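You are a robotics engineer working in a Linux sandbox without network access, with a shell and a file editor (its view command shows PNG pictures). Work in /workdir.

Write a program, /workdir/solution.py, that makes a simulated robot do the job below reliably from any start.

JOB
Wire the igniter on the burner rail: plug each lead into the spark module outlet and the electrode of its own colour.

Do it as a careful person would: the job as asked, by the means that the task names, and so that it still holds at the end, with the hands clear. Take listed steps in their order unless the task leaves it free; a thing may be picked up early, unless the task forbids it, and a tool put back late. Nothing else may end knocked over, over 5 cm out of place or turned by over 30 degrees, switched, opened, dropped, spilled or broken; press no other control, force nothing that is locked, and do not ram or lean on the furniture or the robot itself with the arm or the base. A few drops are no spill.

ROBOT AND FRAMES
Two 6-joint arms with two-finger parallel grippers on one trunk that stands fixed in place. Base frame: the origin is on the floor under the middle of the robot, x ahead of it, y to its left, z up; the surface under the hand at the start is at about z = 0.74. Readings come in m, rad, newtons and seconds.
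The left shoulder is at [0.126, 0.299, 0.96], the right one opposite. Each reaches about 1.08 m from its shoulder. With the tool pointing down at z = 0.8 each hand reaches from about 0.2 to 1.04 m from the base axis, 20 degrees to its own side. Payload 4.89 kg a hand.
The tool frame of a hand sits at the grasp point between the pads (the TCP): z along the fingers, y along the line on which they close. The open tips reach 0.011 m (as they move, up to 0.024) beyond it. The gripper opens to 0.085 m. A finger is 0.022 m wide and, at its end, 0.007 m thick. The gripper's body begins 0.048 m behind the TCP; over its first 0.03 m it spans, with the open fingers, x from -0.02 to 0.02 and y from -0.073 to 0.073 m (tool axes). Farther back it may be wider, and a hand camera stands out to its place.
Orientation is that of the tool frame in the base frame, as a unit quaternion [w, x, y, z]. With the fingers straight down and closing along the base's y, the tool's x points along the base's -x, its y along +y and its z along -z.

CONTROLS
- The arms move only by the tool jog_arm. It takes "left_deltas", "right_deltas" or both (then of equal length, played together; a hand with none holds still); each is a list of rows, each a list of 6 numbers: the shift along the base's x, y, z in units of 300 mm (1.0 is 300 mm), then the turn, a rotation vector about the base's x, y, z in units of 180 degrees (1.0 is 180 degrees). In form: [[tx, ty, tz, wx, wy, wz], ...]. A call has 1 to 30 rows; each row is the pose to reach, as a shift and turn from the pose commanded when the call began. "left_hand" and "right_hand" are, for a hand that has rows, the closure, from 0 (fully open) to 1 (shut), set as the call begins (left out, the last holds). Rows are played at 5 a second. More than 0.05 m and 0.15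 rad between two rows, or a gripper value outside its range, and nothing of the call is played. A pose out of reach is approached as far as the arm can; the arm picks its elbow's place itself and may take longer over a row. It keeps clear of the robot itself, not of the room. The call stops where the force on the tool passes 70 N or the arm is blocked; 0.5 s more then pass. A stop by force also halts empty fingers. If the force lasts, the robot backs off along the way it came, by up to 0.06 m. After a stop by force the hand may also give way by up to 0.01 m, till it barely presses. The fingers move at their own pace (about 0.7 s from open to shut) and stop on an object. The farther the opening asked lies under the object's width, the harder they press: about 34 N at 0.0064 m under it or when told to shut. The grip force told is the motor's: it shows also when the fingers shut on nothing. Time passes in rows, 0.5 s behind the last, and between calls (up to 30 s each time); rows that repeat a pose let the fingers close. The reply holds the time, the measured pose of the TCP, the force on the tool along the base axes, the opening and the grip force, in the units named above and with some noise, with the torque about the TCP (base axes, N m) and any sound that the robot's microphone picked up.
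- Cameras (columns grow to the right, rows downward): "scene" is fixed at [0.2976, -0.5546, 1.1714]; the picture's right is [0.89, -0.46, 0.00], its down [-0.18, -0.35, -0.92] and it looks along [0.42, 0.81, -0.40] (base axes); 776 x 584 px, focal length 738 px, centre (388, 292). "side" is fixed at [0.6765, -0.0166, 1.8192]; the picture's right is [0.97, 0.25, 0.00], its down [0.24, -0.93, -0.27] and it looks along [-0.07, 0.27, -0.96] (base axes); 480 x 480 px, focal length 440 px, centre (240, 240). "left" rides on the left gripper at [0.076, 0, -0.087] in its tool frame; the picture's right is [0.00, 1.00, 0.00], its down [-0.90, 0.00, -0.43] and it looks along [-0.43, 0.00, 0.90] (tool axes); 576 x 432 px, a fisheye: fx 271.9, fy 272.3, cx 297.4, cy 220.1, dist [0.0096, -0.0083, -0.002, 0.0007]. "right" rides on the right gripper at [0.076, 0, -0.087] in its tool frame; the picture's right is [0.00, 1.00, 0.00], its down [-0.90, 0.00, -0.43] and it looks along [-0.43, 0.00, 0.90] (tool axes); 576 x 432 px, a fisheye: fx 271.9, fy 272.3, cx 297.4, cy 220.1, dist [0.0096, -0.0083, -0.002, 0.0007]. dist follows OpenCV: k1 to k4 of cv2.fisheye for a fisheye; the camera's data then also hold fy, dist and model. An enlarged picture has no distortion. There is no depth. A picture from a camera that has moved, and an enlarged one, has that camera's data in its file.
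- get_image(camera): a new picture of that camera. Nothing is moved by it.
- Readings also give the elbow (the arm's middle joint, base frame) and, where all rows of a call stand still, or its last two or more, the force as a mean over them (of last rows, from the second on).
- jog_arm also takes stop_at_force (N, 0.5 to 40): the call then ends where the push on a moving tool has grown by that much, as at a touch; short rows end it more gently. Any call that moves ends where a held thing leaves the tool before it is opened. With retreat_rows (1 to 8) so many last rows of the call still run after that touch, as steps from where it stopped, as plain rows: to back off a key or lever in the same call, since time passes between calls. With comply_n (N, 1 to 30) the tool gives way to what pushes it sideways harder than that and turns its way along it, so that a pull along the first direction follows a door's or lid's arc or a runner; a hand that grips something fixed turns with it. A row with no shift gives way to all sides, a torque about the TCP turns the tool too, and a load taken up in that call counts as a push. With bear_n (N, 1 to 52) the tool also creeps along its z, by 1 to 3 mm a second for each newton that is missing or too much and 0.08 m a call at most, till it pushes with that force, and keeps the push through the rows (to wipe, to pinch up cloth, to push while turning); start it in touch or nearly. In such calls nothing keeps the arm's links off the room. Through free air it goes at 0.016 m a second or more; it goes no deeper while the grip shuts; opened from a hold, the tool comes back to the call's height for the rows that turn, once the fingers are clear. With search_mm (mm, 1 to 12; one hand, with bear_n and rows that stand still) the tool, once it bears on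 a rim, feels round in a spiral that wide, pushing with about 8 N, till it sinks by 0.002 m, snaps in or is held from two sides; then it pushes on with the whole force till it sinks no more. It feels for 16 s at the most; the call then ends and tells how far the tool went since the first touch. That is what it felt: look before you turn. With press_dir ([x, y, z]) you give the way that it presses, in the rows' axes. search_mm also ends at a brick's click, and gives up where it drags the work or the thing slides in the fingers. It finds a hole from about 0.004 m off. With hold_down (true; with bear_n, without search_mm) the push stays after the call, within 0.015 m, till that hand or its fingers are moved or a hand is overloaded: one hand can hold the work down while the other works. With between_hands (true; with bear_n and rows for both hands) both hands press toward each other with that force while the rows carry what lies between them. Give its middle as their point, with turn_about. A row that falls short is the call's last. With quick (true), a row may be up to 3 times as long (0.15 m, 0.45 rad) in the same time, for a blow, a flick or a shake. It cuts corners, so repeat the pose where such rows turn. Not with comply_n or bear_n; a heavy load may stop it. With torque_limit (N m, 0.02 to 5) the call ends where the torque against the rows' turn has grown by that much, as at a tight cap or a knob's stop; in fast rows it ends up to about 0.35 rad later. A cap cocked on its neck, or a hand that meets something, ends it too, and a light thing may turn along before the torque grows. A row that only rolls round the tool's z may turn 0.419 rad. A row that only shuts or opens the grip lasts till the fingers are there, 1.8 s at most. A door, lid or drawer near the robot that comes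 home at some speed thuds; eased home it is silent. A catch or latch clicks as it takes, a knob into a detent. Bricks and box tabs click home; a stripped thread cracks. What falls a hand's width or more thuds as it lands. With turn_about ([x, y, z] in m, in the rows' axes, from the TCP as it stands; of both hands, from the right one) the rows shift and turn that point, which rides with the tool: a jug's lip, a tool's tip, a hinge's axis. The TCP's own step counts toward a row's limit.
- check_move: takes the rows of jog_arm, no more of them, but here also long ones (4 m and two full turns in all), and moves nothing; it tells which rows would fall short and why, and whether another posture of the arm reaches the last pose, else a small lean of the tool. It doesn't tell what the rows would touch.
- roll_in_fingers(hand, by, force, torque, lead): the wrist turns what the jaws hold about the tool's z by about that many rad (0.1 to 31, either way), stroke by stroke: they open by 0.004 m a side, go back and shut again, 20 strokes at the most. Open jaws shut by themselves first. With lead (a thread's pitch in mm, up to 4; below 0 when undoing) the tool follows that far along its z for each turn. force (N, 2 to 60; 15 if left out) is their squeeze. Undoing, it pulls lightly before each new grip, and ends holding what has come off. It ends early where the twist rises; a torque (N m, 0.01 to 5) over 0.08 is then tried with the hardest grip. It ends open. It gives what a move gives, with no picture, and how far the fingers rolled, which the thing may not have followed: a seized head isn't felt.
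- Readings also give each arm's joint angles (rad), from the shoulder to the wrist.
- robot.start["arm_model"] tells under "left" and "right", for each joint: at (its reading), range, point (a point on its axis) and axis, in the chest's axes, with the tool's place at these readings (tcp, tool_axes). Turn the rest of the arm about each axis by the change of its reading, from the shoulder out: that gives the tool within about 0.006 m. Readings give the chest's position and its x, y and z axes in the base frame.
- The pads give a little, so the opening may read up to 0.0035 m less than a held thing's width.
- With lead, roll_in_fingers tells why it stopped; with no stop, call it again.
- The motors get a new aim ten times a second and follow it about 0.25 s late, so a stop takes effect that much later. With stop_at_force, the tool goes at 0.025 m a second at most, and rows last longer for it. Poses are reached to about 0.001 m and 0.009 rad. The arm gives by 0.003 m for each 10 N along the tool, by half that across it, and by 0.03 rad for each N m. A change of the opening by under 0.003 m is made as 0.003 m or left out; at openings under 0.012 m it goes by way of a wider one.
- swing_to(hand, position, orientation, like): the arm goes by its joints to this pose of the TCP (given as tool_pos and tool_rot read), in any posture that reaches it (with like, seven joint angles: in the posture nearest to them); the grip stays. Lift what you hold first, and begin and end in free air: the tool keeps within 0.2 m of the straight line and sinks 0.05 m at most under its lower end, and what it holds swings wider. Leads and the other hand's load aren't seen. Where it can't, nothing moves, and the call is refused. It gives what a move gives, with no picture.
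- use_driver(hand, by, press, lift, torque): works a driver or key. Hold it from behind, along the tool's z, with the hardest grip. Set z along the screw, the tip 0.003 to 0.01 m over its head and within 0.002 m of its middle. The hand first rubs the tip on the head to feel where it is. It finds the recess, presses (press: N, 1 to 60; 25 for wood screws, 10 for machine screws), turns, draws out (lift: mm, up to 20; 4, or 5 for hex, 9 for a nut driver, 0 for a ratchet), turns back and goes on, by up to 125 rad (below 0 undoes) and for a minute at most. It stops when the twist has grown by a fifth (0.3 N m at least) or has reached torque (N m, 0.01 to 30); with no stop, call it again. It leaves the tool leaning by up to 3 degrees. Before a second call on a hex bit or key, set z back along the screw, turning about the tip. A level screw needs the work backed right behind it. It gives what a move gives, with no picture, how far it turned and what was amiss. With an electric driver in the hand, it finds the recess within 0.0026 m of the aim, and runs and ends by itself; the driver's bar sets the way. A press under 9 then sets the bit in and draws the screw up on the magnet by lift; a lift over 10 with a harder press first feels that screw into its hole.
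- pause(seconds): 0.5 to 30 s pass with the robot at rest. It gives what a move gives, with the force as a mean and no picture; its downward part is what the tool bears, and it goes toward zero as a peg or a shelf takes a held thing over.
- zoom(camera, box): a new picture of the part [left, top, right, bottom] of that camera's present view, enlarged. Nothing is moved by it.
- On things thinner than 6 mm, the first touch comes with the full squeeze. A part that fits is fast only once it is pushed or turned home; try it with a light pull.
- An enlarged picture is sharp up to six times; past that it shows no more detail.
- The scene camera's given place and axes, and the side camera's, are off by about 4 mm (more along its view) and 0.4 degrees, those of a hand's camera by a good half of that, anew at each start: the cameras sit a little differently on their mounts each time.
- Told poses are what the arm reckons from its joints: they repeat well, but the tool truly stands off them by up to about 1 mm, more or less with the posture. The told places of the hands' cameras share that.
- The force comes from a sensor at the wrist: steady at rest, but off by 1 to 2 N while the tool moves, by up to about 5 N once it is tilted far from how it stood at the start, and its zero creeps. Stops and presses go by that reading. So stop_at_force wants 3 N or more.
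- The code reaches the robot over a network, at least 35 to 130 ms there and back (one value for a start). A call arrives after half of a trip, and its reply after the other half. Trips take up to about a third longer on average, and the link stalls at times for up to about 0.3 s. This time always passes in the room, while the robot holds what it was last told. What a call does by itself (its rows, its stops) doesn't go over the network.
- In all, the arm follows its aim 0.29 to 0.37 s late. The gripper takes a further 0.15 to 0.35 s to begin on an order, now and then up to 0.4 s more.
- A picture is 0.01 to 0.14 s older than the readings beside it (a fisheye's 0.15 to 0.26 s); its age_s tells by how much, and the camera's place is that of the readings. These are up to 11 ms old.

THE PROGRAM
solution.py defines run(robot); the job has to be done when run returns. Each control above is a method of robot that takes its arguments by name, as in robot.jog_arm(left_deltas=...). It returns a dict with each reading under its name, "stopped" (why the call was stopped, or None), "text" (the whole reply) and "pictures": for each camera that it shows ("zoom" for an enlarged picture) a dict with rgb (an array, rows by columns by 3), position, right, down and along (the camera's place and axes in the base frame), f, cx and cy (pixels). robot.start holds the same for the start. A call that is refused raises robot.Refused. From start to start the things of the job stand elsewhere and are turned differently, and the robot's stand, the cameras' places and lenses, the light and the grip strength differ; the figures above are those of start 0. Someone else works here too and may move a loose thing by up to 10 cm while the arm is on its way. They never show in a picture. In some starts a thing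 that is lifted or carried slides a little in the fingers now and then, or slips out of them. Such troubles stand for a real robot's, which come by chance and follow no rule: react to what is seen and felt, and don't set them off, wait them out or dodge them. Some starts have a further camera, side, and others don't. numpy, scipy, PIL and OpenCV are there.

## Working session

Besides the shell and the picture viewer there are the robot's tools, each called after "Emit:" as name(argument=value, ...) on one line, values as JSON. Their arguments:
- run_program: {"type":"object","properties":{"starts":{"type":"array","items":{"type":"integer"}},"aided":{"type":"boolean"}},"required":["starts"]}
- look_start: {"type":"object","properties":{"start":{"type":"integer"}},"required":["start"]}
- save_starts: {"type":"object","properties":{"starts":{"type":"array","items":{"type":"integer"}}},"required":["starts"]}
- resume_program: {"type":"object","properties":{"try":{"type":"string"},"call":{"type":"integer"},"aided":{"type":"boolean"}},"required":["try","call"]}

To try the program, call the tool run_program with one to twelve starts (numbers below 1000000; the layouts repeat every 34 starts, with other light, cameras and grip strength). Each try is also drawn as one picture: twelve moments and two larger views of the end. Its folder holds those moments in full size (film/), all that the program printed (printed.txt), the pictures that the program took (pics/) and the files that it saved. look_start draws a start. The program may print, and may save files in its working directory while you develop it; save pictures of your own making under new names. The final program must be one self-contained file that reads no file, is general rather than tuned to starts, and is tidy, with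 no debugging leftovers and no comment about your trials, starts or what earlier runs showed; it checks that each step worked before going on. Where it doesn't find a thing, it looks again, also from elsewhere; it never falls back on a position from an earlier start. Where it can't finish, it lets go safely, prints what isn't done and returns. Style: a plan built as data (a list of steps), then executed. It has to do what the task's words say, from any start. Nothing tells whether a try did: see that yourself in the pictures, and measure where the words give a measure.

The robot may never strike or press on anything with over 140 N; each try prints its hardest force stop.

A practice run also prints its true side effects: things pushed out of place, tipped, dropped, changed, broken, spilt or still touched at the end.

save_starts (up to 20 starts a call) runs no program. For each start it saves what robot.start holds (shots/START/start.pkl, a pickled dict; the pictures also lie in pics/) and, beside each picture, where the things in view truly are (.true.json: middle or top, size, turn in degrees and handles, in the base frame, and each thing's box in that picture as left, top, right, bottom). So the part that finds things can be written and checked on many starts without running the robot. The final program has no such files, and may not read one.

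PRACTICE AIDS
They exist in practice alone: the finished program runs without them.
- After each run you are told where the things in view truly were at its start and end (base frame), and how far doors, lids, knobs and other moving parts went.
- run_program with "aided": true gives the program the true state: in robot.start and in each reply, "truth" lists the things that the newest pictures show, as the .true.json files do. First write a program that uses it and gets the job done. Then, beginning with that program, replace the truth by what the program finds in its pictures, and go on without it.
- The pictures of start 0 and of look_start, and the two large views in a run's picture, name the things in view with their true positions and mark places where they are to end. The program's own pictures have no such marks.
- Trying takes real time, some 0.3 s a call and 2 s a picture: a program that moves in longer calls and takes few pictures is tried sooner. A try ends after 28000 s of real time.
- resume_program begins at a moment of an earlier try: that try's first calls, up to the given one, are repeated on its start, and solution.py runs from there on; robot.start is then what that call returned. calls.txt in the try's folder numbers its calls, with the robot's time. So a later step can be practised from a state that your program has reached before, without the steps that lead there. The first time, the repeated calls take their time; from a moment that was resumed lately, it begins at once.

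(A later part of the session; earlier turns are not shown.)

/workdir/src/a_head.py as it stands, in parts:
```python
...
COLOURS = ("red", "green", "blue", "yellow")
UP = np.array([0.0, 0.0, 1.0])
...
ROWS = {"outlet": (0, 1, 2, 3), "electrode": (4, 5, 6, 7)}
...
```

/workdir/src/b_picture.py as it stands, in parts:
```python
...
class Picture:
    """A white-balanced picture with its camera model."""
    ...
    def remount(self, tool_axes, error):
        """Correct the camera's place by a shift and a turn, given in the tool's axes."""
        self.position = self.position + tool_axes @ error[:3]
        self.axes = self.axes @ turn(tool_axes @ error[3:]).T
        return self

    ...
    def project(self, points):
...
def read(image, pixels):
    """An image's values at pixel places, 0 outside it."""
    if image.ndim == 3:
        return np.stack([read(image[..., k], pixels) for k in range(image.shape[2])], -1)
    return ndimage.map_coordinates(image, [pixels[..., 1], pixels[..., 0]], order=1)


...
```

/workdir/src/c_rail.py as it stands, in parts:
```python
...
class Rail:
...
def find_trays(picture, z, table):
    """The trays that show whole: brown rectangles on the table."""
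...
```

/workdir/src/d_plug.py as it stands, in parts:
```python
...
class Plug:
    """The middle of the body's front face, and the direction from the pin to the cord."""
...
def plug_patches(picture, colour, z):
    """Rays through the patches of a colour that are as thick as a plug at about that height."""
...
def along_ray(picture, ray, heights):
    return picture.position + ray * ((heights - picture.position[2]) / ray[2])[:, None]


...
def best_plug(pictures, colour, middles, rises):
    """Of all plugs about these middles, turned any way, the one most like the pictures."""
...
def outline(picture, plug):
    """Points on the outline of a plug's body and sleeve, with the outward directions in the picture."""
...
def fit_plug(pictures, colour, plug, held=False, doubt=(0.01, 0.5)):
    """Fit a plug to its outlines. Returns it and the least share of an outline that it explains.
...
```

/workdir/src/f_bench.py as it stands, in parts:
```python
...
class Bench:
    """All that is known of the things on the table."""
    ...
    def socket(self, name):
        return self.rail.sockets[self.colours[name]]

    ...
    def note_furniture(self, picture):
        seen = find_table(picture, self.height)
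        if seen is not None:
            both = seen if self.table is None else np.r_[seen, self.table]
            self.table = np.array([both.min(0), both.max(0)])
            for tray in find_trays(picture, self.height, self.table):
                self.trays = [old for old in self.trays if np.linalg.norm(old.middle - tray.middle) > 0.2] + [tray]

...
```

```bash
cd /workdir && cat > dev/trim.py <<'EOF'
import pickle,sys,numpy as np,os,shutil
for s in (0,2,11,27):
    d=f'runs/009_start{s}'
    if not os.path.exists(d+'/log.pkl'): print('no log',s); continue
    L=pickle.load(open(d+'/log.pkl','rb')); seen=set(); out=[]
    for i,e in enumerate(L):
        key=(e['tag'].split()[0],e['tag'].split()[1][:5] if e['tag'].startswith('measure') else '',tuple(np.round(e['tool'][0]/0.04)),len(e['seated']))
        e['n']=i
        if key not in seen or e['tag'].startswith(('check','aim','insp','rail')): seen.add(key); out.append(e)
    print(s,len(L),len(out)); pickle.dump(out,open(d+'/log.pkl','wb')); shutil.rmtree(d+'/pics',ignore_errors=True)
EOF
python dev/trim.py; du -sh runs/009*
cat > dev/lib.py <<'EOF'
import sys,glob,pickle,time,re
exec(''.join(open(f).read() for f in sorted(glob.glob('/workdir/src/*.py'))))
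def load(d): return pickle.load(open(d+'/log.pkl','rb'))
def pic(e):
    d=dict(e['pic']); d['rgb']=cv2.imdecode(d['rgb'],1); return Picture(d,e['white']).remount(e['tool'][1],e['error'])
def raw(e): return cv2.imdecode(e['pic']['rgb'],1)[:,:,::-1].copy()
def bench(e):
    b=Bench(); b.rail=Rail(*e['rail']); b.colours=e['colours']; b.seated=set(e['seated']); return b
def sheet(ims,n,h,out='/workdir/m1.png'):
    ims=[cv2.resize(im,None,fx=h/im.shape[0],fy=h/im.shape[0],interpolation=cv2.INTER_AREA) for im in ims]
    rows=[np.hstack(ims[i:i+n]) for i in range(0,len(ims),n)]; W=max(r.shape[1] for r in rows)
    cv2.imwrite(out,np.vstack([np.pad(r,((0,0),(0,W-r.shape[1]),(0,0))) for r in rows]))
def label(im,t): cv2.putText(im,t,(6,26),0,0.9,(0,255,255),2); return im
EOF
cat > dev/t_det.py <<'EOF'
exec(open('/workdir/dev/lib.py').read())
rows=[]; missed=0; total=0
for d in sys.argv[1:]:
    for e in [e for e in load(d) if e['tag'].startswith('overview') and e['colours']][:30]:
        p=pic(e); b=bench(e)
        for c in COLOURS:
            T=[np.array(t['centre']) for t in e['truth'] if t['name']==c+' plug']
            for ray in plug_patches(p,c,b.height+0.01):
                mids=along_ray(p,ray,b.height+np.array([0.011,0.025,0.045]))
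                sc,pl=best_plug([p],c,mids,(0,35,60))
                off=lambda X: np.linalg.norm(np.cross(X-p.position,ray))
                dt=min([off(t) for t in T if t[2]<0.79] or [1]); ds=min([off(t) for t in T if t[2]>0.79] or [1]); dc=min(off(b.socket((c,r))) for r in ROWS)
                kind='plug' if dt<0.01 else 'seated' if ds<0.02 else 'cap' if dc<0.02 else 'other'
                rows.append((kind,sc,dc,np.linalg.norm(mids[0]-p.position),ds))
for k in ('plug','cap','seated','other'):
    for lo,hi in ((0,0.45),(0.45,1)):
        a=np.array([r[1:] for r in rows if r[0]==k and lo<r[3]<hi])
        if len(a): print(k,lo,len(a),'score',np.percentile(a[:,0],[0,5,50,95,100]).round(2),'ray-socket',np.percentile(a[:,1],[0,50,95,100]).round(4))
EOF
python dev/t_det.py runs/009_start0 runs/009_start2 runs/009_start11 runs/009_start27
```

```text
0 2023 275
2 2547 341
11 2487 352
94M	runs/009_start0
159M	runs/009_start11
117M	runs/009_start2
1.3G	runs/009_start27Traceback (most recent call last):
  File "/workdir/dev/trim.py", line 5, in <module>
    L=pickle.load(open(d+'/log.pkl','rb')); seen=set(); out=[]
EOFError: Ran out of input
Traceback (most recent call last):
  File "/workdir/dev/t_det.py", line 4, in <module>
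    for e in [e for e in load(d) if e['tag'].startswith('overview') and e['colours']][:30]:
                         ~~~~^^^
  File "<string>", line 3, in load
EOFError: Ran out of input
```

```bash
cd /workdir && rm -rf runs/009_start27/log.pkl runs/009_start27/pics; python dev/t_det.py runs/009_start0 runs/009_start2 runs/009_start11; for s in 2 11 27; do echo == $s; grep -E "mount|END" runs/009_start$s/dbg.txt | cut -c1-330; grep -B8 -A12 "> plug_in" runs/009_start$s/dbg.txt | grep -E "Grasp|fit_plug|snap|stopped|TROUBLE|shifted" | sed -E 's/the force on the tool changed.*//; s/it sank and bears.*//; s/\[\[pic.*\] -> /-> /; s/\[pic.* -> /-> /' | cut -c1-220; done
```

```text
plug 0 228 score [0.65 0.91 1.   1.   1.  ] ray-socket [0.126  0.2968 0.3455 0.3836]
plug 0.45 300 score [0.33 0.65 0.95 1.   1.  ] ray-socket [0.0685 0.2068 0.2463 0.2662]
cap 0 394 score [0.53 0.59 0.7  0.77 0.96] ray-socket [0.     0.0008 0.0033 0.0086]
cap 0.45 236 score [0.52 0.63 0.74 0.89 0.96] ray-socket [0.     0.001  0.0051 0.0139]
seated 0 49 score [0.65 0.65 0.77 0.88 0.89] ray-socket [0.0006 0.0024 0.0039 0.0052]
seated 0.45 31 score [0.73 0.75 0.85 0.91 0.92] ray-socket [0.002  0.0063 0.0098 0.0114]
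other 0 49 score [0.46 0.48 0.58 0.76 0.83] ray-socket [0.0235 0.0613 0.1289 0.1455]
other 0.45 61 score [0.42 0.44 0.64 0.85 0.88] ray-socket [0.0233 0.047  0.0945 0.1538]
== 2
  23.7    mount [7, 8, 8, 8] [Rail([0.6874, 0.377, 0.792] -1.1), [0.002, -0.0028, -0.0, 0.0021, -0.0017, -0.0004], arr(med 0.0001 max 0.0004)] [([0.687, 0.377, 0.766], -91.0)]
8634.0 END table [[0.368, -0.268], [1.032, 0.992]] trays [([0.9208, -0.1195, 0.7395], 0), ([0.7938, 0.7267, 0.7395], 22), ([0.75, 0.0426, 0.7395], 6)] order ['blue', 'yellow', 'green', 'red'] sockets {('red', 'outlet'): [0.6227, 0.3952, 0.792], ('green', 'outlet'): [0.6234, 0.4292, 0.792], ('blue', 'outlet'): [0.6221, 0.3612, 0.
1194.5    fit_plug -> [Plug(c=[0.7117, 0.7322, 0.7495] yaw=23 rise=-0.1), 0.651] ERR [1.7, 0.2, -0.5] rise_true 0
1194.5    choose_grasp [Plug(c=[0.7117, 0.7322, 0.7495] yaw=23 rise=-0.1), [yellow, outlet], [..13], []] -> Grasp(yaw=23 lean=30 d=0.0052 o=0.030) 
1199.2    fit_plug -> [Plug(c=[0.71, 0.7316, 0.7499] yaw=22 rise=-1.0), 0.964] ERR [0.0, -0.4, -0.1] rise_true 0
1225.6    shifted_rail -> Rail([0.6869, 0.3771, 0.792] -1.2) 
1225.6    fit_plug -> [Plug(c=[0.6223, 0.3258, 0.8763] yaw=-149 rise=89.0), 1.000] ERR [0.3, -0.2, -0.7] rise_true 89
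1234.3     jog#676 [0.598, 0.3278, 0.8162] F [-2.9, 2.4, -0.2] gap 0.0127 37.8 {'bear_n': 20} the left tool went since the first touch: [-0.0015, 0.0001, -0.0114] | heard: snap | stopped in row 11 (left hand): 
6092.3    fit_plug -> [Plug(c=[0.7128, 0.5952, 0.7557] yaw=-97 rise=26.2), 0.398] ERR [0.8, 0.2, 0.7] rise_true 24
6092.3    choose_grasp [Plug(c=[0.7128, 0.5952, 0.7557] yaw=-97 rise=26.2), [yellow, electrode], [..11], []] -> Grasp(yaw=-97 lean=45 d=0.0070 o=0.030) 
6097.5    fit_plug -> [Plug(c=[0.7124, 0.595, 0.7551] yaw=-98 rise=24.3), 0.973] ERR [0.4, 0.0, 0.1] rise_true 24
6114.9    shifted_rail -> Rail([0.6873, 0.3774, 0.792] -1.0) 
6114.9    fit_plug -> [Plug(c=[0.6965, 0.4136, 0.8764] yaw=-156 rise=89.0), 1.000] ERR [0.5, -0.4, -0.6] rise_true 89
6123.0     jog#3485 [0.6752, 0.4159, 0.82] F [-1.6, 1.8, -1.4] gap 0.0127 37.6 {'bear_n': 20} the left tool went since the first touch: [-0.0006, 0.0005, -0.01] | heard: snap | stopped in row 11 (left hand): 
== 11
  22.4    mount [8, 8, 8, 8] [Rail([0.6816, 0.3972, 0.792] -5.1), [-0.001, 0.0005, 0.001, -0.0001, -0.0017, 0.0008], arr(med 0.0001 max 0.0003)] [([0.683, 0.396, 0.766], -95.0)]
8933.6 END table [[0.344, -0.216], [1.028, 0.988]] trays [([0.7253, 0.7472, 0.7395], 13), ([0.7535, 0.0659, 0.7395], 13)] order ['blue', 'yellow', 'green', 'red'] sockets {('red', 'outlet'): [0.6183, 0.4198, 0.792], ('green', 'outlet'): [0.6213, 0.4537, 0.792], ('blue', 'outlet'): [0.6153, 0.386, 0.792], ('yellow', 'outlet'): [0
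1950.8    fit_plug -> [Plug(c=[0.6868, 0.0153, 0.7482] yaw=13 rise=0.3), 0.882] ERR [-1.2, 0.3, -1.8] rise_true 0
1950.8    choose_grasp [Plug(c=[0.6868, 0.0153, 0.7482] yaw=13 rise=0.3), [green, outlet], [..12], []] -> Grasp(yaw=13 lean=35 d=0.0035 o=0.030) 
1954.8    fit_plug -> [Plug(c=[0.6869, 0.0161, 0.7496] yaw=13 rise=0.1), 1.000] ERR [-1.1, 1.1, -0.4] rise_true 0
1982.5    shifted_rail -> Rail([0.6815, 0.3966, 0.792] -5.1) 
1982.5    fit_plug -> [Plug(c=[0.6218, 0.4538, 0.8766] yaw=5 rise=89.1), 1.000] ERR [-0.2, -0.2, -0.4] rise_true 89
1991.9     jog#1062 [0.5975, 0.4546, 0.8159] F [1.6, 1.8, 0.1] gap 0.0127 41.6 {'bear_n': 20} the left tool went since the first touch: [-0.0015, -0.0002, -0.0114] | heard: snap | stopped in row 11 (left hand): 
5308.8    fit_plug -> [Plug(c=[0.6874, 0.1895, 0.762] yaw=96 rise=21.2), 1.000] ERR [-0.6, 0.5, -1.0] rise_true 21
5308.8    choose_grasp [Plug(c=[0.6874, 0.1895, 0.762] yaw=96 rise=21.2), [green, electrode], [..11], []] -> Grasp(yaw=96 lean=45 d=0.0070 o=0.030) 
5312.6    fit_plug -> [Plug(c=[0.6874, 0.1895, 0.762] yaw=97 rise=21.3), 1.000] ERR [-0.6, 0.5, -1.0] rise_true 21
5330.1    shifted_rail -> Rail([0.6814, 0.3968, 0.792] -5.1) 
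5330.1    fit_plug -> [Plug(c=[0.6848, 0.3591, 0.8758] yaw=40 rise=88.9), 1.000] ERR [-0.2, 0.1, -1.2] rise_true 89
5339.1     jog#2877 [0.6659, 0.3601, 0.8198] F [1.4, -0.5, -0.8] gap 0.0127 42.2 {'bear_n': 20} the left tool went since the first touch: [-0.0013, 0.0004, -0.0103] | heard: snap | stopped in row 11 (left hand): 
== 27
  23.0    mount [7, 8, 8, 8] [Rail([0.707, 0.406, 0.7926] -1.5), [0.0019, -0.0007, -0.0022, 0.0025, 0.0033, -0.001], arr(med 0.0001 max 0.0002)] [([0.707, 0.405, 0.766], -92.0)]
6424.8 END table [[0.388, -0.248], [1.024, 0.992]] trays [([0.7253, 0.7383, 0.7401], 89), ([0.8156, 0.0575, 0.7401], 19)] order ['blue', 'yellow', 'green', 'red'] sockets {('red', 'outlet'): [0.6424, 0.4247, 0.7926], ('green', 'outlet'): [0.6433, 0.4587, 0.7926], ('blue', 'outlet'): [0.6415, 0.3907, 0.7926], ('yellow', 'outlet')
 861.5    fit_plug -> [Plug(c=[0.6364, 0.775, 0.7505] yaw=-2 rise=0.4), 0.755] ERR [0.4, 1.0, 0.5] rise_true 0
 861.5    choose_grasp [Plug(c=[0.6364, 0.775, 0.7505] yaw=-2 rise=0.4), [yellow, outlet], [..9], [Grasp(yaw=122 lean=45 d=0.0070 o=0.030)]] -> Grasp(yaw=-2 lean=30 d=0.0052 o=0.030) 
 865.4    fit_plug -> [Plug(c=[0.6365, 0.7742, 0.7493] yaw=-2 rise=0.2), 0.991] ERR [0.5, 0.2, -0.7] rise_true 0
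 891.8    shifted_rail -> Rail([0.7066, 0.4057, 0.7926] -1.5) 
 891.8    fit_plug -> [Plug(c=[0.6416, 0.3578, 0.8764] yaw=36 rise=89.0), 1.000] ERR [-0.4, 0.8, -0.6] rise_true 87
 900.8     jog#498 [0.618, 0.3565, 0.8163] F [0.6, -2.1, 4.5] gap 0.0129 44.0 {'bear_n': 20} the left tool went since the first touch: [-0.0013, 0.0, -0.0114] | heard: snap | stopped in row 11 (left hand): 
 956.6    fit_plug -> [Plug(c=[0.6638, 0.6522, 0.7543] yaw=-83 rise=18.5), 0.665] ERR [-0.2, 1.2, 0.3] rise_true 17
 956.6    choose_grasp [Plug(c=[0.6638, 0.6522, 0.7543] yaw=-83 rise=18.5), [yellow, electrode], [..10], []] -> Grasp(yaw=-92 lean=-30 d=0.0052 o=0.022) 
 961.4    fit_plug -> [Plug(c=[0.6639, 0.6522, 0.7541] yaw=-82 rise=17.7), 1.000] ERR [-0.1, 1.2, 0.1] rise_true 17
 997.4 > take [[yellow, electrode], [Grasp(yaw=-92 lean=-30 d=0.0052 o=0.022)]] call 537
1056.2    fit_plug -> [Plug(c=[0.6738, 0.2154, 0.7489] yaw=-20 rise=20.2), 0.935] ERR [-0.2, 1.4, -1.1] rise_true 20
1056.2    choose_grasp [Plug(c=[0.6738, 0.2154, 0.7489] yaw=-20 rise=20.2), [yellow, electrode], [..9], [Grasp(yaw=-92 lean=-30 d=0.0052 o=0.022)]] -> Grasp(yaw=-20 lean=45 d=0.0070 o=0.030) 
1060.0    fit_plug -> [Plug(c=[0.6737, 0.2152, 0.7493] yaw=-20 rise=20.0), 1.000] ERR [-0.3, 1.2, -0.7] rise_true 20
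1080.0    shifted_rail -> Rail([0.7068, 0.4058, 0.7926] -1.5) 
1080.0    fit_plug -> [Plug(c=[0.7154, 0.4449, 0.8782] yaw=-135 rise=89.1), 0.955] ERR [0.4, 0.9, 0.2] rise_true 89
1088.5     jog#580 [0.6959, 0.443, 0.8188] F [-0.8, -2.9, 2.9] gap 0.0129 44.2 {'bear_n': 20} the left tool went since the first touch: [-0.0015, 0.0, -0.0105] | heard: snap | stopped in row 11 (left hand): 
1141.0    fit_plug -> [Plug(c=[0.7512, -0.0032, 0.7478] yaw=21 rise=2.1), 0.478] ERR [0.2, -0.2, -2.2] rise_true 0
1141.0    choose_grasp [Plug(c=[0.7512, -0.0032, 0.7478] yaw=21 rise=2.1), [green, outlet], [Plug(c=[0.7124, 0.5393, 0.7483] yaw=-135 rise=35.0), Plug(c=[0.7124, 0.1086, 0.7 -> Grasp(yaw=21 lean=20 d=0.0035 o=0.030) 
1145.1    fit_plug -> [Plug(c=[0.7509, -0.0019, 0.7499] yaw=20 rise=0.5), 0.948] ERR [-0.1, 1.1, -0.1] rise_true 0
1173.8    shifted_rail -> Rail([0.7075, 0.4055, 0.7926] -1.6) 
1173.8    fit_plug -> [Plug(c=[0.6443, 0.4584, 0.8764] yaw=56 rise=89.4), 1.000] ERR [1.3, 0.4, 0.4] rise_true 89
1183.2     jog#623 [0.6196, 0.4584, 0.8132] F [1.1, -1.1, 4.5] gap 0.0129 43.3 {'bear_n': 20} the left tool went since the first touch: [-0.0011, 0.0, -0.0115] | heard: snap | stopped in row 11 (left hand): 
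2648.0    fit_plug -> [Plug(c=[0.7117, 0.4458, 0.8039] yaw=-35 rise=74.3), 0.531] ERR [-3.3, 2.8, 0.9] rise_true 89
2648.0    choose_grasp [Plug(c=[0.7117, 0.4458, 0.8039] yaw=-35 rise=74.3), [yellow, electrode], [..9], []] -> Grasp(yaw=-35 lean=45 d=0.0070 o=0.030) 
2652.4    fit_plug -> [Plug(c=[0.7102, 0.446, 0.8025] yaw=-36 rise=72.2), 0.458] ERR [-4.8, 3.0, -0.5] rise_true 89
2658.4     jog#1419 [0.7004, 0.4532, 0.8283] F [-3.4, -2.6, 6.0] gap 0.0129 43.2 {'stop_at_force': 8} stopped in row 1 (left hand): 
2658.4   ! plug_in TROUBLE stopped in row 1 (left hand): 
2659.7     jog#1420 [0.7006, 0.4532, 0.8313] F [-2.6, -2.8, 5.8] gap 0.0129 44.1 {'stop_at_force': 8} heard: pop | stopped in row 1 (left hand): 
2659.7   ! lay_down TROUBLE stopped in row 1 (left hand): 
2663.4 > take [[yellow, electrode], [Grasp(yaw=-35 lean=45 d=0.0070 o=0.030)]] call 1422
2768.7    choose_grasp [Plug(c=[0.7193, 0.4447, 0.8077] yaw=-142 rise=75.5), [yellow, electrode], [Plug(c=[0.7172, 0.5256, 0.7823] yaw=-120 rise=35.0), Plug(c=[0.7069, 0.132 -> Grasp(yaw=-142 lean=30 d=0.0070 o=0.030) 
2779.6    fit_plug -> [Plug(c=[0.7162, 0.4435, 0.8095] yaw=-127 rise=80.9), 0.568] ERR [1.2, 1.5, 0.5] rise_true 88
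2801.8     jog#1495 [0.7374, 0.605, 0.7964] F [-0.1, -4.3, -0.9] gap 0.0129 43.4 {'stop_at_force': 4} stopped in row 5 (left hand): 
2805.6 > take [[yellow, electrode], [Grasp(yaw=-35 lean=45 d=0.0070 o=0.030), Grasp(yaw=-142 lean=30 d=0.0070 o=0.030)]] call 1497
2872.8    fit_plug -> [Plug(c=[0.6846, 0.5881, 0.7509] yaw=145 rise=11.8), 0.866] ERR [0.6, 1.1, -0.1] rise_true 11
2872.8    choose_grasp [Plug(c=[0.6846, 0.5881, 0.7509] yaw=145 rise=11.8), [yellow, electrode], [..10], [Grasp(yaw=-35 lean=45 d=0.0070 o=0.030), Grasp(yaw=-142 lean=30 d=0 -> Grasp(yaw=145 lean=45 d=0.0070 o=0.022) 
2876.8    fit_plug -> [Plug(c=[0.6849, 0.5883, 0.7515] yaw=145 rise=12.1), 0.726] ERR [0.9, 1.3, 0.5] rise_true 11
2895.9    shifted_rail -> Rail([0.707, 0.4059, 0.7926] -1.5) 
2895.9    fit_plug -> [Plug(c=[0.7166, 0.4459, 0.8763] yaw=-118 rise=88.8), 0.930] ERR [0.6, 0.9, 0.3] rise_true 88
4040.1    fit_plug -> [Plug(c=[0.7297, 0.2046, 0.749] yaw=86 rise=19.8), 0.984] ERR [-0.3, 0.6, -0.0] rise_true 19
4040.1    choose_grasp [Plug(c=[0.7297, 0.2046, 0.749] yaw=86 rise=19.8), [green, electrode], [Plug(c=[0.7173, 0.5255, 0.7823] yaw=-120 rise=35.0), Plug(c=[0.707, 0.1321, 0. -> Grasp(yaw=86 lean=45 d=0.0070 o=0.030) 
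4044.2    fit_plug -> [Plug(c=[0.7297, 0.2045, 0.749] yaw=86 rise=19.2), 1.000] ERR [-0.3, 0.5, -0.0] rise_true 19
4061.5    shifted_rail -> Rail([0.7068, 0.4058, 0.7926] -1.4) 
4061.5    fit_plug -> [Plug(c=[0.7126, 0.369, 0.876] yaw=2 rise=88.4), 1.000] ERR [0.6, 1.0, 0.0] rise_true 88
4069.9     jog#2191 [0.6949, 0.3671, 0.8205] F [1.4, -2.0, 5.3] gap 0.0129 43.9 {'bear_n': 20} the left tool went since the first touch: [-0.0005, -0.0001, -0.0105] | heard: snap | stopped in row 11 (left hand): 
```

```bash
cd /workdir && for s in 0 2 11 27; do echo == $s; grep -A16 "> inspect" runs/009_start$s/dbg.txt | grep -E "likeness" | awk '{printf "%s %s %s; ", $3,$4,$5} END{print ""}'; done; cat > dev/t.py <<'EOF'
exec(open('/workdir/dev/lib.py').read())
ims=[]
for d in ('runs/009_start0','runs/009_start11'):
    L=[e for e in load(d) if e['tag'].startswith('rail') and e['seated']][-3:]
    for e in L:
        im=raw(e); p=pic(e); b=bench(e)
        for n in b.seated:
            for uv in p.project(outline(p,Plug(b.socket(n),UP))[0][::3]): cv2.circle(im,(int(uv[0]),int(uv[1])),1,(255,0,255),-1)
        ims.append(im)
sheet(ims,3,576)
EOF
python dev/t.py
```

```text
== 0
pic713 yellow 0.80; pic714 yellow 0.47; pic715 yellow 0.80; pic713 yellow 0.80; pic714 yellow 0.42; pic715 yellow 0.75; pic1411 yellow 0.80; pic1412 yellow 0.45; pic1413 yellow 0.80; pic1411 yellow 0.80; pic1412 yellow 0.40; pic1413 yellow 0.69; 
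== 2
pic963 yellow 0.80; pic964 yellow 0.53; pic965 yellow 0.69; pic1790 yellow 0.80; pic1791 yellow 0.56; pic1792 yellow 0.69; 
== 11
pic928 green 0.80; pic929 green 0.60; pic930 green 0.80; pic1747 green 0.80; pic1748 green 0.39; pic1749 green 0.80; pic1747 green 0.80; pic1748 green 0.32; pic1749 green 0.80; 
== 27
pic678 green 0.80; pic679 green 0.60; pic680 green 0.80; pic678 yellow 0.45; pic679 yellow 0.47; pic680 yellow 0.55; pic678 yellow 0.80; pic679 yellow 0.59; pic680 yellow 0.78; pic1294 green 0.80; pic1295 green 0.13; pic1296 green 0.80; pic1294 green 0.80; pic1295 green 0.59; pic1296 green 0.80; pic1294 yellow 0.70; pic1295 yellow -0.10; pic1296 yellow 0.64; pic1294 yellow 0.80; pic1295 yellow 0.51; pic1296 yellow 0.73; 
```

View /workdir/m1.png

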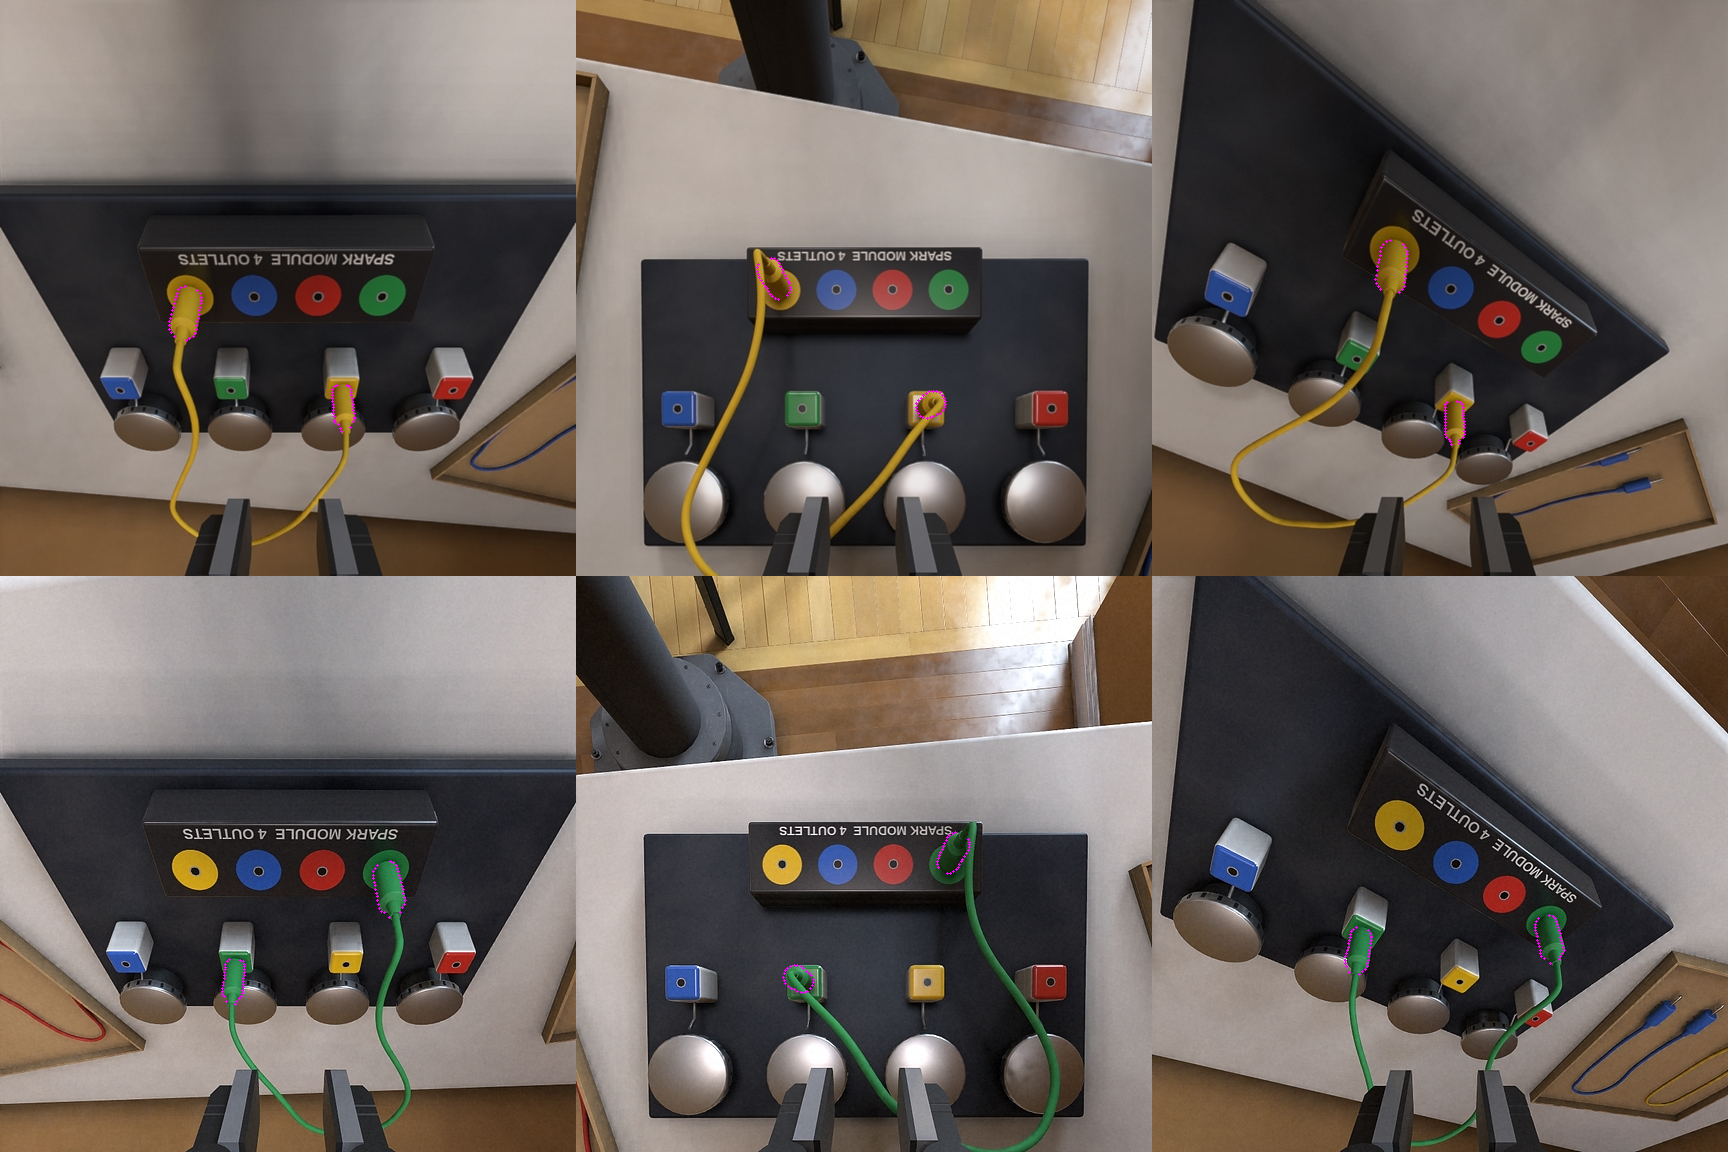

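```bash
cd /workdir && cat > dev/t.py <<'EOF'
exec(open('/workdir/dev/lib.py').read())
ims=[]; R={}
for d in ('runs/009_start0','runs/009_start2','runs/009_start11'):
    L=load(d)
    for e in [e for e in L if e['tag'].startswith('overview') and e['colours']][:30]:
        p=pic(e); b=bench(e)
        for c in COLOURS:
            T=[np.array(t['centre']) for t in e['truth'] if t['name']==c+' plug']
            for ray in plug_patches(p,c,b.height+0.01):
                mids=along_ray(p,ray,b.height+np.array([0.011,0.025,0.045]))
                off=lambda X: np.linalg.norm(np.cross(X-p.position,ray))
                if min([off(t) for t in T]+[off(b.socket((c,r))) for r in ROWS])<0.02: continue
                sc,pl=best_plug([p],c,mids,(0,35,60))
                if sc>0.62:
                    u,v=p.project(pl.middle).astype(int); im=np.pad(raw(e),((50,50),(50,50),(0,0)))[v+10:v+90,u+10:u+90]
                    ims.append(label(cv2.resize(im,(240,240)),'%s %.2f'%(c,sc)))
    for e in [e for e in L if e['tag'].startswith('measure')][:60]:
        p=pic(e); b=bench(e); c=e['tag'].split()[1]; ray=p.rays(np.array([288.,288.]))
        T=[np.array(t['centre']) for t in e['truth'] if t['name']==c+' plug' and t['centre'][2]<0.79]
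        rays=plug_patches(p,c,b.height+0.01)
        if not rays: R.setdefault('none',[]).append((0,0)); continue
        ray=max(rays,key=lambda r:r@ray)
        true=min([np.linalg.norm(np.cross(t-p.position,ray)) for t in T] or [1])<0.01
        sc,pl=best_plug([p],c,along_ray(p,ray,b.height+np.array([0.011,0.025,0.045])),(0,35,60))
        pl,sh=fit_plug([p],c,pl)
        R.setdefault(true,[]).append((sc,sh))
for k,v in R.items(): print(k,len(v),np.percentile(v,[0,5,50,95,100],axis=0).T.round(2).tolist())
print(len(ims)); sheet(ims[::max(1,len(ims)//21)][:21],7,240)
EOF
python dev/t.py
```

```text
False 172 [[0.5, 0.57, 0.65, 0.79, 0.83], [0.0, 0.03, 0.33, 0.68, 0.93]]
True 8 [[1.0, 1.0, 1.0, 1.0, 1.0], [0.98, 0.98, 1.0, 1.0, 1.0]]
44
```

View /workdir/m1.png

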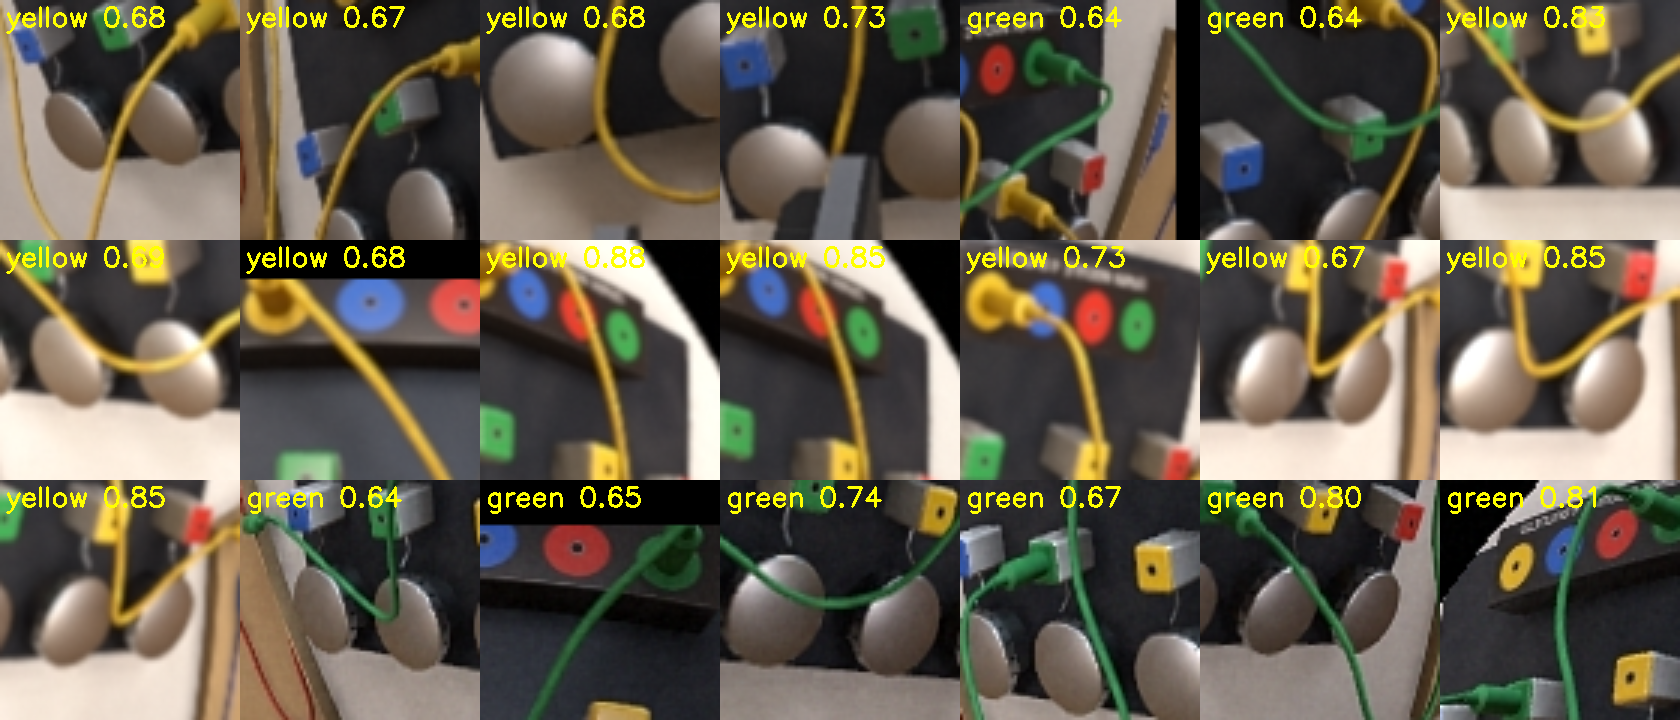

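```bash
cd /workdir && cat > dev/t.py <<'EOF'
exec(open('/workdir/dev/lib.py').read())
for d in ('runs/009_start0','runs/009_start2','runs/009_start11'):
    L=load(d); table=None; out=[]; T={}
    for e in L:
        for t in e['truth']:
            if 'tray' in t['name']: T[t['name']]=t
    for e in [e for e in L if e['tag'].startswith('overview') and e['colours']][:24]:
        p=pic(e); b=bench(e); b.table=table; b.note_furniture(p); table=b.table
        for t in find_trays(p,b.height,table):
            k=min(T.values(),key=lambda k:np.linalg.norm(k['centre']-t.middle))
            out.append('%.2f:%s,%.0f'%(np.linalg.norm((t.middle-p.position)[:2]),((t.middle-k['centre'])[:2]*1000).round().astype(int),(np.degrees(t.yaw)-k['yaw']+45)%90-45))
    print(d,table.round(3).tolist(),sorted(out))
    R=[e for e in L if e['tag'].startswith('rail') and e['seated']][-3:]; P=[pic(R[0]),pic(R[2])]; b=bench(R[0])
    for n in b.seated:
        print(n,[(h,round((f.front[2]-b.socket(n)[2])*1000,1),round(float(s),2)) for h in (0,-0.003,-0.006,-0.01) for f,s in [fit_plug(P,n[0],Plug(b.socket(n)+h*UP,UP),doubt=(0.005,0.01))]])
EOF
python dev/t.py | sed 's/np.float64//g'
```

```text
runs/009_start0 [[0.344, -0.328], [1.024, 0.884]] ['0.05:[1 0],0', '0.05:[1 0],0', '0.06:[ 2 -1],0', '0.06:[ 3 -1],0', '0.06:[ 9 -1],0', '0.08:[ 0 -1],0', '0.08:[ 1 -1],0', '0.12:[0 0],0', '0.14:[ 0 -3],0', '0.17:[-1 -1],0', '0.20:[-1 -2],1', '0.31:[ 0 -6],0', '0.31:[ 1 -6],0', '0.31:[0 2],0', '0.31:[1 3],0', '0.32:[-1  3],0', '0.33:[-1  3],0', '0.33:[-1  3],0', '0.33:[-1 -6],0', '0.33:[0 3],0', '0.34:[-1 -6],0', '0.36:[-1  3],0', '0.37:[ 0 -7],0', '0.37:[ 0 -8],0', '0.37:[-1 -6],0', '0.37:[-1 -7],0', '0.38:[ 0 -7],0', '0.38:[-1  4],0', '0.38:[6 3],0', '0.38:[7 4],0', '0.39:[ 0 -7],0', '0.57:[-2  7],0',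 '0.61:[-1  6],-1', '0.61:[-2  8],-0', '0.62:[ -1 -11],0', '0.62:[-1 20],-1']
('yellow', 'outlet') [(0, (-1.0), 0.47), (-0.003, (-1.0), 0.47), (-0.006, (-2.5), 0.2), (-0.01, (-3.1), 0.2)]
('yellow', 'electrode') [(0, (-0.7), 0.64), (-0.003, (-0.7), 0.63), (-0.006, (-7.5), 0.35), (-0.01, (-7.7), 0.38)]
runs/009_start2 [[0.374, -0.232], [1.028, 0.988]] ['0.05:[3 0],0', '0.05:[5 1],0', '0.05:[5 1],0', '0.08:[ 0 -2],-1', '0.08:[ 3 -2],0', '0.13:[ 0 -1],0', '0.13:[ 0 -2],0', '0.16:[-1 -1],-0', '0.16:[-1 -1],-0', '0.16:[-1 -1],0', '0.16:[-2 -2],-0', '0.20:[-2 -4],-0', '0.20:[-3 -3],-0', '0.32:[-1  3],0', '0.32:[-1  3],0', '0.33:[-1  4],0', '0.33:[-3 -6],-0', '0.33:[0 4],0', '0.34:[-1  2],0', '0.35:[ 0 -8],-0', '0.35:[ 1 -7],0', '0.35:[-3 -6],-0', '0.36:[-1  3],0', '0.36:[-1  3],0', '0.36:[-1  4],0', '0.39:[-2 -9],-0', '0.40:[-2 -8],-0', '0.41:[-1 -7],-0', '0.42:[-1  4],0', '0.42:[-2 -9],-0', '0.43:[-2  5],0', '0.44:[-2 -7],-0', '0.44:[-2 -8],-0', '0.59:[ 5 21],0', '0.59:[ 6 23],0', '0.62:[-2  9],0', '0.62:[-3  8],0', '0.63:[-3  8],0', '0.67:[-5  8],0']
('yellow', 'outlet') [(0, (-0.9), 0.4), (-0.003, (-0.8), 0.4), (-0.006, (-5.8), 0.28), (-0.01, (-5.7), 0.27)]
runs/009_start11 [[0.345, -0.216], [1.02, 0.988]] ['0.05:[0 1],-0', '0.05:[0 1],-0', '0.08:[-1  0],-0', '0.09:[0 1],0', '0.10:[3 2],0', '0.10:[3 2],0', '0.12:[-1  1],0', '0.12:[-1 -1],-0', '0.14:[-2  1],-0', '0.15:[-2  1],-1', '0.16:[-2  0],-0', '0.16:[-2  2],-0', '0.18:[-2  2],-0', '0.19:[-3  0],-0', '0.19:[-3  0],-1', '0.31:[-1 -2],0', '0.32:[-1  7],-0', '0.32:[-2  6],-0', '0.33:[-3  5],-0', '0.34:[-1 -3],0', '0.35:[ 1 -4],0', '0.35:[-3  5],-0', '0.36:[ 1 -3],0', '0.36:[-1 -3],0', '0.36:[-1 -3],0', '0.36:[-3  5],-0', '0.37:[-1 -3],0', '0.37:[-3  6],-0', '0.37:[-3  7],-0', '0.39:[-1 -3],0', '0.39:[-3  7],-0', '0.41:[-1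 -3],0', '0.42:[-3  8],-0', '0.53:[  2 -12],1', '0.58:[22 20],0', '0.61:[-4 16],-0', '0.62:[-5 17],-0', '0.63:[-3 14],1']
('green', 'outlet') [(0, (-0.6), 0.49), (-0.003, (-0.6), 0.49), (-0.006, (-8.6), 0.21), (-0.01, (-8.7), 0.21)]
('green', 'electrode') [(0, (-0.1), 0.6), (-0.003, (-0.1), 0.6), (-0.006, (-5.8), 0.32), (-0.01, (-6.0), 0.33)]
```

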